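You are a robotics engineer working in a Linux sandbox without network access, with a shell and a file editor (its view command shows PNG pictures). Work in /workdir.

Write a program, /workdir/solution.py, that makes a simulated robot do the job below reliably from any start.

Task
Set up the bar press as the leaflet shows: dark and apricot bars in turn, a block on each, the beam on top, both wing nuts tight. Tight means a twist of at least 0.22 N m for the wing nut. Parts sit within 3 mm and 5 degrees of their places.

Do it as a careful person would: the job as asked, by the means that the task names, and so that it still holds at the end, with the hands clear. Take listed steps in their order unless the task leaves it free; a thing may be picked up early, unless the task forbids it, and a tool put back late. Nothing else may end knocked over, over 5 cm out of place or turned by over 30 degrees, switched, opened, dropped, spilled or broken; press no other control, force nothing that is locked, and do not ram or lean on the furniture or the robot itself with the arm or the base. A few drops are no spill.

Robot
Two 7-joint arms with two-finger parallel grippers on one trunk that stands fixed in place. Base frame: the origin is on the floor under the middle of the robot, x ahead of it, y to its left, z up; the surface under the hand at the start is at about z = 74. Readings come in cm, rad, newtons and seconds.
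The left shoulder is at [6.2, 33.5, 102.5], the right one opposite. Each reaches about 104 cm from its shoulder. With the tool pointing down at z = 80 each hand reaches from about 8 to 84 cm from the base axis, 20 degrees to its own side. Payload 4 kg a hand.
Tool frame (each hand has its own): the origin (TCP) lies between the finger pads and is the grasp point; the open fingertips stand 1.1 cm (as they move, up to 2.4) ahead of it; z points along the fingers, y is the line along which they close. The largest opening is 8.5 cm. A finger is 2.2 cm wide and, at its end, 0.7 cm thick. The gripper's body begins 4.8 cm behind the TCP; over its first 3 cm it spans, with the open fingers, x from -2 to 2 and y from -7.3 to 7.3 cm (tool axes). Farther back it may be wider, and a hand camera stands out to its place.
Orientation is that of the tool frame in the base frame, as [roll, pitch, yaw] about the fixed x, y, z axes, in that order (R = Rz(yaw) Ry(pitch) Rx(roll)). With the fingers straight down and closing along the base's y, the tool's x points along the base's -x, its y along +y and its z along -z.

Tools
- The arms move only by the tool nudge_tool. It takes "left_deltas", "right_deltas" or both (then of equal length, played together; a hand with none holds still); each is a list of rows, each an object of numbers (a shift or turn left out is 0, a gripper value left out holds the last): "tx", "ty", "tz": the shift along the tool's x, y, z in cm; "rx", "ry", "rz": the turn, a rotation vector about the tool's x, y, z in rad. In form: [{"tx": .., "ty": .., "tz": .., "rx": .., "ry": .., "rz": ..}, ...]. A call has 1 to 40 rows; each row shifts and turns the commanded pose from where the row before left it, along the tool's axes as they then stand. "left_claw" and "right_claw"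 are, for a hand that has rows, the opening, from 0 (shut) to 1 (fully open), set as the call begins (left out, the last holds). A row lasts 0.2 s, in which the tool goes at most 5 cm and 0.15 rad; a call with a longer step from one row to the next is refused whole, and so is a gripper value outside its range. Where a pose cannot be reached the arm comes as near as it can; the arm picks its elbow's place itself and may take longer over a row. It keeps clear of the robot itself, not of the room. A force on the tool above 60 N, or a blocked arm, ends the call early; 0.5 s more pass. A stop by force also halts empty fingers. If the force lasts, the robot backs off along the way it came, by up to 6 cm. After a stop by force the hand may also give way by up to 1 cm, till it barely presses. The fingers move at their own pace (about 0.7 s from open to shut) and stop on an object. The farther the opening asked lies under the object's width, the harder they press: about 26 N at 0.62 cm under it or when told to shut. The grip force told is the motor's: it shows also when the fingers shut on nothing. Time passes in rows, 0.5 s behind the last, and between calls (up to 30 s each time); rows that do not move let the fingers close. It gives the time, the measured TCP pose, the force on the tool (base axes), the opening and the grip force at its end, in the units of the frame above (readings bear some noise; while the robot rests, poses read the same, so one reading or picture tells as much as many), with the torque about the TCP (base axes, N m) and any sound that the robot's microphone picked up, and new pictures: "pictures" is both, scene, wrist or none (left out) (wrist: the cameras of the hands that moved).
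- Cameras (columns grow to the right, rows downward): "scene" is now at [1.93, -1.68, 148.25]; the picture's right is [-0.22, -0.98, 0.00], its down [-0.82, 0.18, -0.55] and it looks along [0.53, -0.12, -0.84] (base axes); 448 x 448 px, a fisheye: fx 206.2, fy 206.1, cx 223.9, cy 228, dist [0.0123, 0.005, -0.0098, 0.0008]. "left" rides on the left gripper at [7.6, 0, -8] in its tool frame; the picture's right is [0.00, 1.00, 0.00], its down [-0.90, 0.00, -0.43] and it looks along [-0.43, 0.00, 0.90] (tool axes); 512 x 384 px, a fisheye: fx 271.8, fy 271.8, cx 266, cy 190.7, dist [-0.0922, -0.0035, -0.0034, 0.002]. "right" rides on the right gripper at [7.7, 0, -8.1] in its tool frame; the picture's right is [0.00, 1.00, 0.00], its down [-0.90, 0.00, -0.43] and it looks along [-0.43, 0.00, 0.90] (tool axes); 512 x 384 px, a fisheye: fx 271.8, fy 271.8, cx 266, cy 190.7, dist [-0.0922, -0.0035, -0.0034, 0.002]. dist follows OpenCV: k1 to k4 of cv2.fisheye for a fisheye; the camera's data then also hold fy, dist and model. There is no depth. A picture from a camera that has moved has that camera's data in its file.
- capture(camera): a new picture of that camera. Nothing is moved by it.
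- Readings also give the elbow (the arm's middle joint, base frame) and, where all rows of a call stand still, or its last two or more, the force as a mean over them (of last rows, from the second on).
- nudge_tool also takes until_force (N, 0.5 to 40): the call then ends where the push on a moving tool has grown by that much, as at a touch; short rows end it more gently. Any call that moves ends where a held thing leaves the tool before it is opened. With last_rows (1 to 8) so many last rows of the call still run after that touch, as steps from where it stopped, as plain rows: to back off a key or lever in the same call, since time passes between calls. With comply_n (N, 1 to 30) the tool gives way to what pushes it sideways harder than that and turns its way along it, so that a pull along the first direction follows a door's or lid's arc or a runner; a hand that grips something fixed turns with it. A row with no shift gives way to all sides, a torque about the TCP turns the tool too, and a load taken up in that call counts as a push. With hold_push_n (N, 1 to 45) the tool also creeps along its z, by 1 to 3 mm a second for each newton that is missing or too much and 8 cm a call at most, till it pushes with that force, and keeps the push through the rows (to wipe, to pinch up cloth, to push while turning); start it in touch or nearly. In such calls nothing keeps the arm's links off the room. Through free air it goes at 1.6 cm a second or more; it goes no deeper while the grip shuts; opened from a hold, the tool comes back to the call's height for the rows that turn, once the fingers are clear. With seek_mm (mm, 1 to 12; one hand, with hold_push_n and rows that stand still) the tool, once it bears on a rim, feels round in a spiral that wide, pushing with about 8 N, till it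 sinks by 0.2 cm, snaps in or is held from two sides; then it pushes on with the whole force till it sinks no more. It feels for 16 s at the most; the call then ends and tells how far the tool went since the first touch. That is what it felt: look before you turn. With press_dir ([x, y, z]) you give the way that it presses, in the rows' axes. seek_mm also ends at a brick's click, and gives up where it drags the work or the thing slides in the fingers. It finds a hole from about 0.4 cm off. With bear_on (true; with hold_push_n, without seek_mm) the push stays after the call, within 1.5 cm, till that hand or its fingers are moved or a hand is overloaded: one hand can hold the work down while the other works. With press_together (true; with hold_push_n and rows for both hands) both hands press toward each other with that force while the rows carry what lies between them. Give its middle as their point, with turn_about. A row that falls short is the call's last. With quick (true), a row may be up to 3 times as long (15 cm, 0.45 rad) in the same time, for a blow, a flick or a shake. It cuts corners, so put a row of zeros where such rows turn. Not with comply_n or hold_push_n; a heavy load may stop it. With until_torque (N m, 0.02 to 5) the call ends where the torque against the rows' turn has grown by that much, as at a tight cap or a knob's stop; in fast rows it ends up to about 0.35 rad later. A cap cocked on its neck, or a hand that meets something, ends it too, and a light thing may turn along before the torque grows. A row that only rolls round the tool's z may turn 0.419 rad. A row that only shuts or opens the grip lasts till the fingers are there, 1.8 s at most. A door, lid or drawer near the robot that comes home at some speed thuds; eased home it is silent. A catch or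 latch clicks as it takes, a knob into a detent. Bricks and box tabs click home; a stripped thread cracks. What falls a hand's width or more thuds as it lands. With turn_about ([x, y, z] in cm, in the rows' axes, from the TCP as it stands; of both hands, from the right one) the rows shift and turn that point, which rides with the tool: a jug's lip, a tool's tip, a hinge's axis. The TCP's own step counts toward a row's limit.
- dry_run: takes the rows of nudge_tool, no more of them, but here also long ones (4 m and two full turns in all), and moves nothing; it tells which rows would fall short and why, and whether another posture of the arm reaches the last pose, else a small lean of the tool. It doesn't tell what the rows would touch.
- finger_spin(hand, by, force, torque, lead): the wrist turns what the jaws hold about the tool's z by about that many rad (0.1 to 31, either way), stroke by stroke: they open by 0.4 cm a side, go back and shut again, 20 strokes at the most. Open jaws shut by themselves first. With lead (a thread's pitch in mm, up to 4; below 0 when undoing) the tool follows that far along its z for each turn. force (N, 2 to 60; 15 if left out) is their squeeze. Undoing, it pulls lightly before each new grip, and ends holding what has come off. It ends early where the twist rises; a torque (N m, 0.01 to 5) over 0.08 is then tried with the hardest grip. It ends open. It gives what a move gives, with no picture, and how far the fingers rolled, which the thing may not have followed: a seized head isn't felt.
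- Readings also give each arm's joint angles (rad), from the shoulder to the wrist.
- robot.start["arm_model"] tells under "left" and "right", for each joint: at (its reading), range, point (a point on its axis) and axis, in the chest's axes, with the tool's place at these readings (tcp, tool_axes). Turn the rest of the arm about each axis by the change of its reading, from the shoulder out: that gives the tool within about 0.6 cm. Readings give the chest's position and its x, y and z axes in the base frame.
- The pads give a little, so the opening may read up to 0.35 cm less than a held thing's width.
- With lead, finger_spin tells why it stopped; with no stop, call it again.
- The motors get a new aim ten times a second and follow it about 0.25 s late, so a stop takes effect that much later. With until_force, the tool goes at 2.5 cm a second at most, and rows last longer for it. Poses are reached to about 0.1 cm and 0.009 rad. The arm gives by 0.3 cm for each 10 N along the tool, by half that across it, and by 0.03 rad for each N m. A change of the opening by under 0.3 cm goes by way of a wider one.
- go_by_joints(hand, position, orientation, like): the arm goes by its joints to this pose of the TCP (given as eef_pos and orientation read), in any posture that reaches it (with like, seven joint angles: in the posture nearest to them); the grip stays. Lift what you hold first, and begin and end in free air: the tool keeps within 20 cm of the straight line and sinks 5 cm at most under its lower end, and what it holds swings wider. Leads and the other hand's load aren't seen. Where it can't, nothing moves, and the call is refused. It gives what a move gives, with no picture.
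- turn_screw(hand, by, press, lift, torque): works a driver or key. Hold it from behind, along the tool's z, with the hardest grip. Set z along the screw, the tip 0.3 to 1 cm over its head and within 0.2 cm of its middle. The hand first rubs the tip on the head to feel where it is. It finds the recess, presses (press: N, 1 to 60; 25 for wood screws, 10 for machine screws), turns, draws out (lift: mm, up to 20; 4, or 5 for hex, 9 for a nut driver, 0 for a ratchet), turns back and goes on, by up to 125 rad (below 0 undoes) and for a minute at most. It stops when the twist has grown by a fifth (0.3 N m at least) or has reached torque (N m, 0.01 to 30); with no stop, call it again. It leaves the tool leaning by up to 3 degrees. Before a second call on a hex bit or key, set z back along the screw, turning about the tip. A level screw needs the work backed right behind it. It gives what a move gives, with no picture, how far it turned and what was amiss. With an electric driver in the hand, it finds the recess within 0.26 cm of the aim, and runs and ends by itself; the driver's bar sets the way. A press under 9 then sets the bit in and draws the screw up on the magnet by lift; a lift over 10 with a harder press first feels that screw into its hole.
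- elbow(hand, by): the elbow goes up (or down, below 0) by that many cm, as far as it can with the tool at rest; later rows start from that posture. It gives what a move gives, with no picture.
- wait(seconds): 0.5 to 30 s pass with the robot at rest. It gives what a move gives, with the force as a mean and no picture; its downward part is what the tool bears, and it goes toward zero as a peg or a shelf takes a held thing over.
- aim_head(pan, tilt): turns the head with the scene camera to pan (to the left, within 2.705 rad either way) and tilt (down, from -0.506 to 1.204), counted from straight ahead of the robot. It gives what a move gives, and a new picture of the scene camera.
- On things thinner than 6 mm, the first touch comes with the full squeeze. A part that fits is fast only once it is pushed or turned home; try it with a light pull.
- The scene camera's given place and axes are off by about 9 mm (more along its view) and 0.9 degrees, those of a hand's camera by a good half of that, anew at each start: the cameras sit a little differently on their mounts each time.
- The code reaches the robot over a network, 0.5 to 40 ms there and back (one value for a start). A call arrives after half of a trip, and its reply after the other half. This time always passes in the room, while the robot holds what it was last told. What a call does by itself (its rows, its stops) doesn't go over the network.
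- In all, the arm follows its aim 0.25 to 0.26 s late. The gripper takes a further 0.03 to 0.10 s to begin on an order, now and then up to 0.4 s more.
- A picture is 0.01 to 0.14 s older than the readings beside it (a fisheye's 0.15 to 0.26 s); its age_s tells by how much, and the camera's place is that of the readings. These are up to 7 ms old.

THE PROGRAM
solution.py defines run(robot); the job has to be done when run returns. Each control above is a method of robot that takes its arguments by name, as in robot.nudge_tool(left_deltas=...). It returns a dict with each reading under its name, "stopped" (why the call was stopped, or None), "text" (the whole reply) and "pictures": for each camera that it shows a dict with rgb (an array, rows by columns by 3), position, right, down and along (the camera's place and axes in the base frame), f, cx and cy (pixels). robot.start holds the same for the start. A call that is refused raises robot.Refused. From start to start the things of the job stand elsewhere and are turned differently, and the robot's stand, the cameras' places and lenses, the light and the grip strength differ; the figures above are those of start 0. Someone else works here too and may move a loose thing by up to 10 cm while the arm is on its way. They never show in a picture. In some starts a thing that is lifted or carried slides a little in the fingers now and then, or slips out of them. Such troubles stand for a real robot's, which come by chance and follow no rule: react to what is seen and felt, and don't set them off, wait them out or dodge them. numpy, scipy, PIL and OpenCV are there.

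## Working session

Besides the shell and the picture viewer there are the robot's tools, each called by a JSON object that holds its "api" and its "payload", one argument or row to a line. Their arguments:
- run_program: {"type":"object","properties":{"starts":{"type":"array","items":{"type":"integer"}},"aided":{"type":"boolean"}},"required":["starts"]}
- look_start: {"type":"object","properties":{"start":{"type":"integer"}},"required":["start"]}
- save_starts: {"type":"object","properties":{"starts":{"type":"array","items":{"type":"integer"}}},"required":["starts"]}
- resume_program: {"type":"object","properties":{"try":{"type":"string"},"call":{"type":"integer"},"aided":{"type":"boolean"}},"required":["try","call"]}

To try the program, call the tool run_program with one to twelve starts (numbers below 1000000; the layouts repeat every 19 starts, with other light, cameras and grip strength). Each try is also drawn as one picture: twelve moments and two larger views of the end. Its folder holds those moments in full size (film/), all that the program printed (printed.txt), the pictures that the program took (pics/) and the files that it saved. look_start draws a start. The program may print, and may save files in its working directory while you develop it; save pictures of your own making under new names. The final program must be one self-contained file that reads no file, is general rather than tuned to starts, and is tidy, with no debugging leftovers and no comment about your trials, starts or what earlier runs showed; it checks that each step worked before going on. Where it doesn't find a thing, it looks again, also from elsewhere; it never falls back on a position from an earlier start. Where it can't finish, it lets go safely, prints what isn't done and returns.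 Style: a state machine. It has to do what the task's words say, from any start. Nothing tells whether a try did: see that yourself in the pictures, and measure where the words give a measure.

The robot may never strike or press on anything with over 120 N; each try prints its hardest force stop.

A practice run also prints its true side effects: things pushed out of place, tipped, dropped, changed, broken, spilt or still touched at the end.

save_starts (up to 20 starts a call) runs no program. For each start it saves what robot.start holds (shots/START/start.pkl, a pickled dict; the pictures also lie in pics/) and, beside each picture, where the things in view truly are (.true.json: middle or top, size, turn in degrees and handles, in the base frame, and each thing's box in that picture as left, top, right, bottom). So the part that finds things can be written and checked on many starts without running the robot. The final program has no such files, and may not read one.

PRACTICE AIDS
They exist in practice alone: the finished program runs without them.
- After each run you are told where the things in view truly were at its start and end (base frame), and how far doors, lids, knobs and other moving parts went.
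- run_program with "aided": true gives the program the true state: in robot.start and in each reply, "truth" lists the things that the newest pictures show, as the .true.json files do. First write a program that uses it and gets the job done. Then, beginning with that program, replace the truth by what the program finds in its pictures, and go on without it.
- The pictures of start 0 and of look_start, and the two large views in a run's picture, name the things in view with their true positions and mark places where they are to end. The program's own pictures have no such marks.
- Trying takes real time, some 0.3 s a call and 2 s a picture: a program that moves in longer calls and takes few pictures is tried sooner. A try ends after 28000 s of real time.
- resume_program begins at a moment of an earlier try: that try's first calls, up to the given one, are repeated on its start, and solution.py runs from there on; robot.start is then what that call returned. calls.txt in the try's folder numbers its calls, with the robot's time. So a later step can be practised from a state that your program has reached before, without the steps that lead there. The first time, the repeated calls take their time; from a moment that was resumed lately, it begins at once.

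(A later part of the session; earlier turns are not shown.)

```bash
cd /workdir; ls; wc -l src/*.py; cat build.sh; cat scen.json
```

```text
L.sh
build.sh
dev.py
devrun.py
ex1.py
ex2.py
ex3.py
ex4.py
ex5.py
ex6.py
ex7.py
ex8.py
ex9.py
exnut.py
lib0.py
m1.py
m2.py
m3.py
m4.py
m5.py
m6.py
meas.py
pics
resume.txt
runs
scen.json
shots
solution.py
src
start0
t1.py
t10.py
t11.py
t12.py
t13.py
t14.py
t15.py
t16.py
t17.py
t18.py
t19.py
t2.py
t20.py
t21.py
t22.py
t23.py
t24.py
t25.py
t26.py
t27.py
t28.py
t3.py
t4.py
t5.py
t6.py
t7.py
t8.py
t9.py
tools.py
upto.txt
v
   287 src/a_geometry.py
   158 src/b_view.py
    90 src/c_fit.py
   234 src/d_arms.py
   175 src/e_find.py
   126 src/e_locate.py
   145 src/f_grips.py
   148 src/g_cell.py
   217 src/g_plan.py
   626 src/h_job.py
  2206 total
#!/bin/bash
# usage: build.sh dev | final   -> solution.py
cd /workdir
python - "$@" <<'Q'
import sys,glob,re
final=sys.argv[1]=='final'
parts=[open(f).read().strip('\n') for f in sorted(glob.glob('src/*.py'))+([] if final else ['devrun.py'])]
text='\n\n\n'.join(parts)+'\n'
if final:
    text='\n'.join(l for l in text.split('\n') if not re.match(r'\s*log(_state)?\(',l) and not l.endswith('# dev'))
open('solution.py','w').write(text)
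Q
python -c "import ast;ast.parse(open('solution.py').read())" && wc -l solution.py
{"38":"0m 1l 2l 3 4 5 6","41":"0 1 2l 3m 4h 5 6","42":"0 1 2m 3l 4f 5 6","43":"0m 1a 2 3h 4 5 6l","44":"0f 1 2f 3m 4 5 6","46":"0 1m 2m 3m 4 5 6",
"52":"0 1 2 3 4m 5h 6m","53":"0l 1m 2 3 4 5a 6h","54":"0m 1 2h 3 4 5m 6l","55":"0 1 2m 3 4h 5h 6f","56":"0h 1l 2 3m 4 5 6m","57":"0 1f 2l 3l 4 5m 6"}
```

```bash
cd /workdir; cat src/a_geometry.py src/b_view.py src/c_fit.py
```

```text
"""Set up the bar press: side walls, cross plates, bars, blocks, beam and wing nuts.

Lengths are in cm, angles in rad, forces in N. A pose is a 4 x 4 matrix in the robot's base frame.
"""
import contextlib
import functools
import itertools
from collections import Counter
from dataclasses import dataclass, replace

import cv2
import numpy as np
from scipy.spatial import cKDTree
from scipy.spatial.distance import cdist
from scipy.spatial.transform import Rotation

HANDS = ("left", "right")
SIDES = {"left": 1, "right": -1}
FULL_OPENING = 8.5
TABLE_Z = 74.0
MAT_Z = 75.4
FREE_AIR_Z = 87.5
ROOM_LEFT_OF_MAT = 55.0
WORK_AREA = ((15.0, 92.0), (-70.0, 62.0))

# The press, measured from the middle of the base's top face; x runs along the grooves.
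BASE_HEIGHT = 2.35
GROOVE_Y = 4.5
GROOVE_DEPTH = 0.95
SLOT_PITCH = 3.55
MOULD_TOP = 3.45
STUD_X = 10.8
SHOULDER_TOP = 5.6
STUD_TOP = 8.2


# ---------------------------------------------------------------- poses

def shift(x=0.0, y=0.0, z=0.0):
    pose = np.eye(4)
    pose[:3, 3] = x, y, z
    return pose


def turn(x=0.0, y=0.0, z=0.0):
    """The turn given by a rotation vector."""
    pose = np.eye(4)
    pose[:3, :3] = cv2.Rodrigues(np.array([x, y, z], float))[0]
    return pose


def small_step(vector):
    return shift(*vector[:3]) @ turn(*vector[3:])


def inverse(pose):
    result = np.eye(4)
    result[:3, :3] = pose[:3, :3].T
    result[:3, 3] = -pose[:3, 3] @ pose[:3, :3]
    return result


def apply(pose, points):
    return np.asarray(points, float) @ pose[:3, :3].T + pose[:3, 3]


def rotation_vector(pose):
    return Rotation.from_matrix(pose[:3, :3]).as_rotvec()


def gap(a, b):
    """Distance and angle between two poses."""
    step = inverse(a) @ b
    return np.linalg.norm(step[:3, 3]), np.linalg.norm(rotation_vector(step))


def heading(pose):
    return np.arctan2(pose[1, 0], pose[0, 0])


def unit(vectors):
    return vectors / (np.linalg.norm(vectors, axis=-1, keepdims=True) + 1e-12)


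def wrap(angle):
    return (angle + np.pi) % (2 * np.pi) - np.pi


HALF_TURN = turn(z=np.pi)
FINGERS_DOWN = turn(y=np.pi)


# ---------------------------------------------------------------- shapes

def box(x, y, z):
    """A box from three (low, high) spans; a single number is a half width about zero."""
    return np.array([(-s, s) if np.isscalar(s) else sorted(s) for s in (x, y, z)], float).T


def ray_hits(boxes, origin, rays, reach=np.inf):
    """Which rays from the origin meet one of the boxes within `reach` ray lengths."""
    scale = 1 / np.where(np.abs(rays) < 1e-9, 1e-9, rays)
    hit = np.zeros(rays.shape[:-1], bool)
    for low, high in boxes:
        a, b = (low - origin) * scale, (high - origin) * scale
        enter, leave = np.minimum(a, b).max(-1), np.maximum(a, b).min(-1)
        hit |= (enter < leave) & (leave > 0) & (enter < reach)
    return hit


def box_distance(boxes, points):
    """Distance of each point from the nearest box, below zero inside one."""
    out = np.maximum(boxes[:, None, 0] - points, points - boxes[:, None, 1])
    return (np.linalg.norm(np.maximum(out, 0), axis=-1) + np.minimum(out.max(-1), 0)).min(0)


def wireframe(boxes, spacing):
    """Points along the edges of the boxes."""
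    points = []
    for low, high in boxes:
        for k in range(3):
            ticks = [np.linspace(low[i], high[i], 2 + (i == k) * int((high[i] - low[i]) / spacing)) for i in range(3)]
            points.append(np.stack(np.meshgrid(*ticks), -1).reshape(-1, 3))
    return np.concatenate(points)


class Shape:
    """A rigid thing made of boxes, with sample points along its outer edges.

    `lines` are lists of points, joined by further edges. `bulk` are boxes that hide things
    and are in the way, but have no edges of their own. `rounding` is the radius of the edges.
    """

    def __init__(self, boxes, lines=(), bulk=(), rounding=0.0, spacing=0.4):
        self.rounding = rounding
        self.boxes = np.array(list(boxes) + list(bulk))
        self.low, self.high = self.boxes[:, 0].min(0), self.boxes[:, 1].max(0)
        self.middle = (self.low + self.high) / 2
        self.corners, self.wire = np.unique(wireframe(self.boxes, 1e3), axis=0), wireframe(self.boxes, spacing)
        samples = [s for b in boxes for s in self._box_edges(b, spacing)]
        for a, b in (pair for line in lines for pair in zip(np.array(line), np.array(line)[1:])):
            count = max(1, round(np.linalg.norm(b - a) / spacing))
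            samples += [(a + (b - a) * (k + 0.5) / count, unit(b - a), np.zeros((2, 3))) for k in range(count)]
        self.points, self.tangents, self.faces = (np.array([each[k] for each in samples], float) for k in range(3))

    def _box_edges(self, bounds, spacing):
        """Yields point, tangent and the two vectors that lead across the faces beside the edge."""
        size, axes = bounds[1] - bounds[0], np.eye(3)
        for k, (i, j) in enumerate([(1, 2), (0, 2), (0, 1)]):
            count = max(2, int(size[k] / spacing))
            margin = min(0.15 + self.rounding, 0.35 * size[k])
            for side_i, side_j in itertools.product((0, 1), repeat=2):
                out_i, out_j = axes[i] * (2 * side_i - 1), axes[j] * (2 * side_j - 1)
                corner = axes[i] * bounds[side_i, i] + axes[j] * bounds[side_j, j]
                for along in np.linspace(bounds[0, k] + margin, bounds[1, k] - margin, count):
                    point = corner + axes[k] * along
                    beside = point + 0.02 * np.array([out_i - out_j, out_j - out_i, out_i + out_j])
                    if box_distance(self.boxes, beside).min() > 0:
                        yield point, axes[k], np.array([-out_i * size[i], -out_j * size[j]])


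class Rack(Shape):
    """A block with slits along x in which parts stand. Its sizes in x and y are half sizes."""

    def __init__(self, slits, slit_width, length, width, floor, top):
        self.slits = slits
        cuts = [-width] + [y + side * slit_width for y in slits for side in (-1, 1)] + [width]
        ribs = [box(length, span, (floor, top)) for span in zip(cuts[::2], cuts[1::2])]
        super().__init__([box(length, width, (0, floor))] + ribs)


def circle(x, z, radius):
    return [(x + radius * np.cos(a), radius * np.sin(a), z) for a in np.linspace(0, 2 * np.pi, 25)]


def base_shape():
    top, sides = (-GROOVE_DEPTH, 0), (-1, 1)
    boxes = [box(12.8, 6.6, (-BASE_HEIGHT, -GROOVE_DEPTH)), box(8.86, GROOVE_Y - 0.56, top)]
    boxes += [box(8.86, (s * (GROOVE_Y + 0.56), s * 6.6), top) for s in sides]
    boxes += [box((s * 8.86, s * 12.8), 6.6, top) for s in sides]
    posts = [box((s * STUD_X - r, s * STUD_X + r), r, (0, height))
             for s in sides for r, height in ((0.8, SHOULDER_TOP), (0.4, STUD_TOP))]
    return Shape(boxes, bulk=posts, spacing=0.6)


def wall_shape():
    """The slots are on the side of -y."""
    cuts = [-8.8] + [k * SLOT_PITCH + s * 0.205 for k in range(-2, 3) for s in (-1, 1)] + [8.8]
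    ribs = [box(span, (-0.5, -0.08), (0, 4.4)) for span in zip(cuts[::2], cuts[1::2])]
    return Shape([box(8.8, (-0.08, 0.5), (0, 4.4))] + ribs)


def nut_shape():
    """The wings stand out along x."""
    wing = [(0.95, 0.15), (2.0, 1.05), (2.12, 1.85), (1.85, 2.25), (1.4, 2.3), (1.05, 1.9), (0.85, 1.1)]
    lines = [[(s * x, y, z) for x, z in wing] for s in (-1, 1) for y in (-0.18, 0.18)]
    lines += [circle(0, z, radius) for z in (0, 1.05) for radius in (0.44, 0.86)]
    bulk = [box(x, y, (0, 1.05)) for x, y in ((0.82, 0.3), (0.62, 0.62), (0.3, 0.82))]
    bulk += [box((s * 0.95, s * 2.0), 0.18, (1.05, 2.15)) for s in (-1, 1)]
    return Shape([], lines, bulk, spacing=0.15)


BASE = base_shape()
NUT = nut_shape()
WALL = wall_shape()
PLATE = Shape([box(4.35, 0.15, (0, 3.6))], spacing=0.25)
RACKS = {WALL: Rack((-2.4, 2.4), 0.55, 5.0, 4.1, 0.5, 1.6), PLATE: Rack(3.4 * np.arange(-2, 3), 0.22, 2.8, 7.8, 0.4, 1.4)}
BAR = Shape([box(3.8, 1.5, (0, 2.0))], rounding=0.45, spacing=0.25)
BLOCK = Shape([box(3.9, 1.55, (0, 1.6)), box(2.55, 0.8, (1.6, 3.6))], spacing=0.25)
BEAM = Shape([box(12.6, 1.4, (0, 1.6))], [circle(s * STUD_X, 1.6, 0.46) for s in (-1, 1)])
LEAFLET = Shape([box(21, (0, 0.1), (0, 29.7))], bulk=[box(20.9, (0.1, 8), (0, 29.6))], spacing=1.5)
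MAT = Shape([box(42, 18, (-1.4, 0))], spacing=1.5)
TRAY = Shape([box(12, 5.75, (0, 0.4))] + [box(12, (s * 5.35, s * 5.75), (0.4, 1.2)) for s in (-1, 1)]
             + [box((s * 11.6, s * 12), 5.35, (0.4, 1.2)) for s in (-1, 1)], spacing=0.8)


def fingertip_reach(opening):
    """How far the fingertips stand ahead of the TCP: they swing on links."""
    return np.sqrt(5.67 ** 2 - (opening / 2 - 0.55) ** 2) - 3.2


def finger_boxes(opening, closing_to=None):
    """The fingers at this opening, with their tips as far ahead as they will be once they close."""
    tip, inner = fingertip_reach(closing_to or opening), opening / 2
    steps = [(1.1, 0.7, 0, 0.4), (1.1, 1.25, 0.4, 3.8), (1.9, 1.5, 3.8, 7.0), (1.4, 3.1, 4.2, 5.6),
             (1.4, 3.1 + 0.3 * (4.25 - inner), 5.6, 7.0)]
    return np.array([box(width, (s * inner, s * (inner + thick)), (tip - far, tip - near))
                     for width, thick, near, far in steps for s in (-1, 1)])


def palm_boxes(opening):
    return np.array([box(2.0, 6.4 + 0.9 * opening / FULL_OPENING, (-10, -4.8)), box(4.0, 4.4, (-16, -7.8))])


WRIST_BOXES = np.array([box((3.6, 10.7), 2.9, (-13.4, -6.1)), box(5.2, 5.2, (-36, -13.6))])


@dataclass(eq=False)
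class Thing:
    name: str
    shape: Shape
    pose: np.ndarray

    @property
    def middle(self):
        return apply(self.pose, self.shape.middle)

    def distance(self, points, plumb=False):
        """How far each point is from the thing; with `plumb`, as seen from above."""
        if plumb:
            heights = np.linspace(lowest(self.shape, self.pose) + 0.2, highest(self.shape, self.pose) - 0.2, 3)
            return np.min([self.distance(points * (1, 1, 0) + (0, 0, z)) for z in heights], axis=0)
        return box_distance(self.shape.boxes, apply(inverse(self.pose), points))


SHOULDER_BAR = Thing("shoulder bar", Shape([], bulk=[box((-3, 14), 42, (84, 89.7))], spacing=2), np.eye(4))
TABLE = Thing("table", Shape([], bulk=[box((19, 120), 90, (70, TABLE_Z))], spacing=50), np.eye(4))


def clearance(shape, pose, things):
    """How near a shape at that pose comes to any of the things, up to 3 cm; below zero if it cuts into one."""
    wire, nearest = apply(pose, shape.wire), 3.0
    low, high = wire.min(0) - nearest, wire.max(0) + nearest
    for thing in things:
        corners = apply(thing.pose, thing.shape.corners)
        if (corners.min(0) < high).all() and (corners.max(0) > low).all():
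            close = wire[((wire > corners.min(0) - nearest) & (wire < corners.max(0) + nearest)).all(1)]
            nearest = thing.distance(close).min(initial=nearest)
            if nearest < 0:
                break
            edges = apply(inverse(pose) @ thing.pose, thing.shape.wire)
            edges = edges[((edges > shape.low - nearest) & (edges < shape.high + nearest)).all(1)]
            nearest = box_distance(shape.boxes, edges).min(initial=nearest)
    return nearest


@functools.cache
def hand_shape(opening=FULL_OPENING, closing_to=None):
    return Shape([], bulk=[*finger_boxes(opening, closing_to), *palm_boxes(opening), *WRIST_BOXES], spacing=0.5)


def lowest(shape, pose):
    return (shape.corners @ pose[2, :3]).min() + pose[2, 3]


def highest(shape, pose):
    return (shape.corners @ pose[2, :3]).max() + pose[2, 3]
# ---------------------------------------------------------------- pictures

def camera_pose(picture):
    pose = shift(*picture["position"])
    pose[:3, :3] = Rotation.from_matrix(np.array([picture["right"], picture["down"], picture["along"]]).T).as_matrix()
    return pose


class View:
    """A picture from a hand camera. `mounts` holds, by hand, the camera's pose in the tool frame."""

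    def __init__(self, picture, hand, tool, opening, mounts):
        self.hand, self.tool, self.opening, self.mounts = hand, tool, opening, mounts
        self.rgb = np.asarray(picture["rgb"]).astype(np.float32)
        self.focal = np.array([picture["f"], picture.get("fy", picture["f"])])
        self.centre = np.array([picture["cx"], picture["cy"]])
        self.lens = np.r_[np.array(picture["dist"])[::-1], 1.0]
        self.gripper = np.concatenate([finger_boxes(opening), palm_boxes(FULL_OPENING)]) + [[-0.15], [0.15]]
        self.tones, self.likenesses = None, {}

    @property
    def camera(self):
        return self.tool @ self.mounts[self.hand]

    def pixels(self, local):
        """Fisheye projection of points in the camera's own frame."""
        radius = np.hypot(local[..., 0], local[..., 1]) + 1e-12
        angle = np.arctan2(radius, local[..., 2])
        bent = angle * np.polyval(self.lens, np.minimum(angle, 1.5) ** 2)
        return self.centre + self.focal * local[..., :2] * (bent / radius)[..., None]

    def project(self, points):
        return self.pixels(apply(inverse(self.camera), points))

    def sees(self, points, things=()):
        """Which points are in the picture, hidden neither by the gripper nor by one of the things."""
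        eye = self.camera[:3, 3]
        pixels = self.project(points)
        seen = ((pixels > 5) & (pixels < np.array(self.rgb.shape[1::-1]) - 6)).all(-1)
        seen &= np.linalg.norm(pixels - self.centre, axis=-1) < 0.9 * self.focal[0]
        rays = points - eye
        reach = 1 - 0.1 / np.linalg.norm(rays, axis=-1)
        for pose, boxes in [(self.tool, self.gripper)] + [(t.pose, t.shape.boxes) for t in things]:
            seen &= ~ray_hits(boxes, apply(inverse(pose), eye), rays @ pose[:3, :3], reach)
        return seen

    def likeness(self, colour):
        """How well each pixel agrees with a colour, from 0 to 1."""
        if self.tones is None:
            logs = np.log(self.rgb + 6)
            ground = level_grid(around(self.camera[:3, 3], 30), 1.0, MAT_Z)
            ground = ground[self.sees(ground) & (ground[..., 0] > WORK_AREA[0][0] + 10)]
            grey = sample(logs, self.project(ground)[None])[0]
            red, green, blue = np.moveaxis(logs - np.median(grey, axis=0), -1, 0)
            self.tones = dict(light=green, warm=red - blue, ruddy=red - 2 * green + blue)
        if colour not in self.likenesses:
            self.likenesses[colour] = colour(**self.tones).astype(np.float32)
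        return self.likenesses[colour]


def level_grid(area, cell, z):
    """The middles of the cells of a level grid over ((x from, to), (y from, to)), in rows of x."""
    ticks = [np.arange(low + cell / 2, high, cell) for low, high in area]
    return np.stack(np.meshgrid(*ticks, [z], indexing="ij"), -1)[:, :, 0]


def around(point, radius):
    return np.round(point[:2])[:, None] + (-radius, radius)


def sample(image, pixels):
    pixels = pixels.astype(np.float32)
    return cv2.remap(image, pixels[..., 0], pixels[..., 1], cv2.INTER_LINEAR, borderMode=cv2.BORDER_REPLICATE)



def ramp(values, low, high):
    return ((values - low) / (high - low)).clip(0, 1)


def golden(light, warm, ruddy):
    """Pale wood, and apricot too."""
    return ramp(warm + 0.3 * np.minimum(light, 0) - ruddy, 0.1, 0.45)


def apricot(light, warm, ruddy):
    return ramp(warm + 0.5 * light - ruddy, 0.5, 0.9)


def wooden(light, warm, ruddy):
    return golden(light, warm, ruddy) - apricot(light, warm, ruddy)


def brown(light, warm, ruddy):
    return ramp(warm + 2 * ruddy - 0.3 * light, 0.1, 0.55) * ramp(ruddy - 0.1 * warm, -0.03, 0.04) * ramp(light, -2, -1.5)


def dark(light, warm, ruddy):
    return np.maximum(brown(light, warm, ruddy), ramp(-light, 0.35, 0.9))


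def white(light, warm, ruddy):
    return ramp(light - np.maximum(warm - 0.1, 0), 0.0, 0.55)


def printed(light, warm, ruddy):
    return np.maximum(ramp(light, 0.1, 0.35), golden(light, warm, ruddy))


def bluish(light, warm, ruddy):
    return ramp(-warm, -0.12, 0.18)


def busy(light, warm, ruddy):
    """Small glints and shades, as on a shiny nut."""
    return 2 * np.sqrt(np.maximum(cv2.cornerMinEigenVal(np.float32(light.clip(-1.2, 1)), 9, 3), 0))


def steel(light, warm, ruddy):
    return ramp(light - np.maximum(warm - 0.1, 0), -0.5, 0.8) - brown(light, warm, ruddy)


class Plan:
    """The views laid over one another on a level plane; what lies at that level shows sharply."""

    CELL = 0.25

    def __init__(self, views, area, z, things=()):
        self.points = level_grid(area, self.CELL, z)
        coarse = level_grid(area, 1.0, z)
        self.layers = []
        for view in views:
            rays = view.camera[:3, 3] - coarse
            weight = cv2.erode(view.sees(coarse, things) * rays[..., 2] ** 4 / (rays ** 2).sum(-1) ** 3, None)
            if weight.any():
                self.layers.append([view] + [cv2.resize(a.astype(np.float32), self.points.shape[1::-1])
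                                             for a in (view.project(coarse), weight)])
        self.weight = sum((weight for _, _, weight in self.layers), np.full(self.points.shape[:2], 1e-9))

    def paint(self, colour):
        return sum(sample(view.likeness(colour), pixels) * weight for view, pixels, weight in self.layers) / self.weight

    def respond(self, picture, stencil, yaws):
        """The best answer of the picture to a stencil at each place, and the yaw that gives it.

        A stencil is a list of (weight, boxes): it adds up the weighted means over those areas.
        """
        radius = np.ceil(max(np.linalg.norm(np.array(boxes), axis=-1).max() for _, boxes in stencil))
        cells = level_grid(around(np.zeros(2), radius + self.CELL / 2), self.CELL, 0)
        best, best_yaw = np.full(picture.shape, -np.inf), np.zeros(picture.shape)
        for yaw in yaws:
            turned = apply(turn(z=-yaw), cells.reshape(-1, 3))
            covers = [(weight, ramp(-box_distance(np.array(boxes), turned), -0.12, 0.12)) for weight, boxes in stencil]
            kernel = sum(weight * cover / cover.sum() for weight, cover in covers).reshape(cells.shape[:2])
            answer = cv2.filter2D(picture.astype(np.float32), -1, kernel.astype(np.float32))
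            best_yaw[answer > best] = yaw
            best = np.maximum(best, answer)
        return best * cv2.erode(np.float32(self.weight > 1e-6), np.ones((13, 13))), best_yaw
# ---------------------------------------------------------------- fitting shapes to pictures

ALL_FREE = np.array([1, 1, 1, 0.2, 0.2, 0.2])
PROPPED = ALL_FREE.copy()
FIXED_HEIGHT = np.array([1, 1, 0, 0, 0, 0.2])
IN_FINGERS = np.array([1, 0, 1, 0, 0.2, 0])
MOUNT_SPREAD = np.array([0.6, 0.6, 0.6, 0.015, 0.015, 0.015])


def visible_edges(view, thing, others, outline_only):
    """The edge samples of a thing that the view shows well, with the way outward across each."""
    shape = thing.shape
    eye = apply(inverse(thing.pose), view.camera[:3, 3])
    rays = shape.points - eye
    across = unit(np.cross(rays, shape.tangents))
    widths = np.einsum("nfk,nk->nf", shape.faces, across)
    across *= np.where(widths.sum(1) > 0, -1, 1)[:, None]
    outline = widths.prod(1) >= 0
    inward = unit(shape.faces).sum(1)
    points = shape.points + shape.rounding * (inward + np.where(outline[:, None], across, -unit(inward)))
    if outline_only:
        keep = outline & ~ray_hits(shape.boxes, eye, rays + 0.2 * across)
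    else:
        facing = np.einsum("nfk,nk->nf", shape.faces[:, ::-1], rays) > 0
        pixels_wide = np.abs(widths) * view.focal[0] / np.linalg.norm(rays, axis=1)[:, None]
        keep = ~(facing & (pixels_wide > 0.6) & (pixels_wide < 2.0)).any(1)
    keep &= view.sees(apply(thing.pose, shape.points), [thing, *others])
    return points[keep], across[keep]


def find_edges(view, thing, reach, others=(), colour=None):
    """Looks across each visible edge, `reach` pixels to both sides, for the step in the picture.

    With `colour`, only the outline is sought, where that colour ends.
    Gives the edge points, the pixels found, the directions searched, and which were found.
    """
    points, across = visible_edges(view, thing, others, colour is not None)
    if not len(points):
        return points, np.zeros((0, 2)), np.zeros((0, 2)), np.zeros(0, bool)
    pixels = view.project(apply(thing.pose, points))
    normals = unit(view.project(apply(thing.pose, points + 0.01 * across)) - pixels)
    offsets = np.arange(-reach - 1, reach + 1.01, 0.5)
    line = pixels[:, None] + offsets[:, None] * normals[:, None]
    sideways = normals[:, None, ::-1] * (1, -1)
    image = view.rgb if colour is None else view.likeness(colour)
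    profile = sum(sample(image, line + k * sideways) for k in range(-2, 3)) / 5
    slope = profile[:, :-2] - profile[:, 2:]
    slope = np.linalg.norm(slope, axis=2) / 8 if colour is None else slope / 0.1
    inner = slope[:, 1:-1]
    peaks = inner * ((inner >= slope[:, :-2]) & (inner > slope[:, 2:]) & (inner > 1))
    best = (peaks * np.exp(-(offsets[2:-2] / reach) ** 2)).argmax(1)
    before, at, after = (slope[np.arange(len(best)), best + k] for k in range(3))
    offset = offsets[best + 2] + (0.25 * (before - after) / np.minimum(before - 2 * at + after, -1e-6)).clip(-0.5, 0.5)
    return points, pixels + offset[:, None] * normals, normals, peaks.max(1) > 0


def fit(thing, views, reaches, spread=ALL_FREE, others=(), colour=None, calibrate=(), axes=None):
    """Moves the thing's pose until its edges lie on those in the views.

    `spread` tells how far each of the six freedoms may be off, in the thing's own axes. The cameras of the
    hands in `calibrate` are corrected along with it. Gives the share of the edges that then match.
    """
    origin = shift(*thing.middle) @ turn(z=heading(thing.pose)) if axes is None else axes
    within = inverse(origin) @ thing.pose
    spread = np.concatenate([spread] + [MOUNT_SPREAD] * len(calibrate))
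    mounts = views[0].mounts
    first_mounts = dict(mounts)

    def errors(values, clues):
        steps = (values * spread).reshape(-1, 6)
        thing.pose = origin @ small_step(steps[0]) @ within
        for hand, step in zip(calibrate, steps[1:]):
            mounts[hand] = first_mounts[hand] @ small_step(step)
        return np.concatenate([((view.project(apply(thing.pose, points[found])) - pixels[found]) * normals[found]).sum(1)
                               for view, (points, pixels, normals, found) in zip(views, clues)])

    values, free = np.zeros(len(spread)), np.flatnonzero(spread)
    for reach in reaches:
        clues = [find_edges(view, thing, reach, others, colour) for view in views]
        error = errors(values, clues)
        jacobian = np.array([errors(values + 1e-3 * np.eye(len(values))[k], clues) - error for k in free]).T / 1e-3
        step = np.zeros(len(free))
        for scale in (reach / 2, reach / 4, reach / 4, reach / 5):
            weighted = jacobian.T / (1 + ((error + jacobian @ step) / scale) ** 2)
            step = -np.linalg.solve(weighted @ jacobian + np.eye(len(free)), weighted @ error + values[free])
        values[free] += step
        error = errors(values, clues)
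    return (np.abs(error) < 0.8).sum() / max(20, sum(len(clue[0]) for clue in clues))
```

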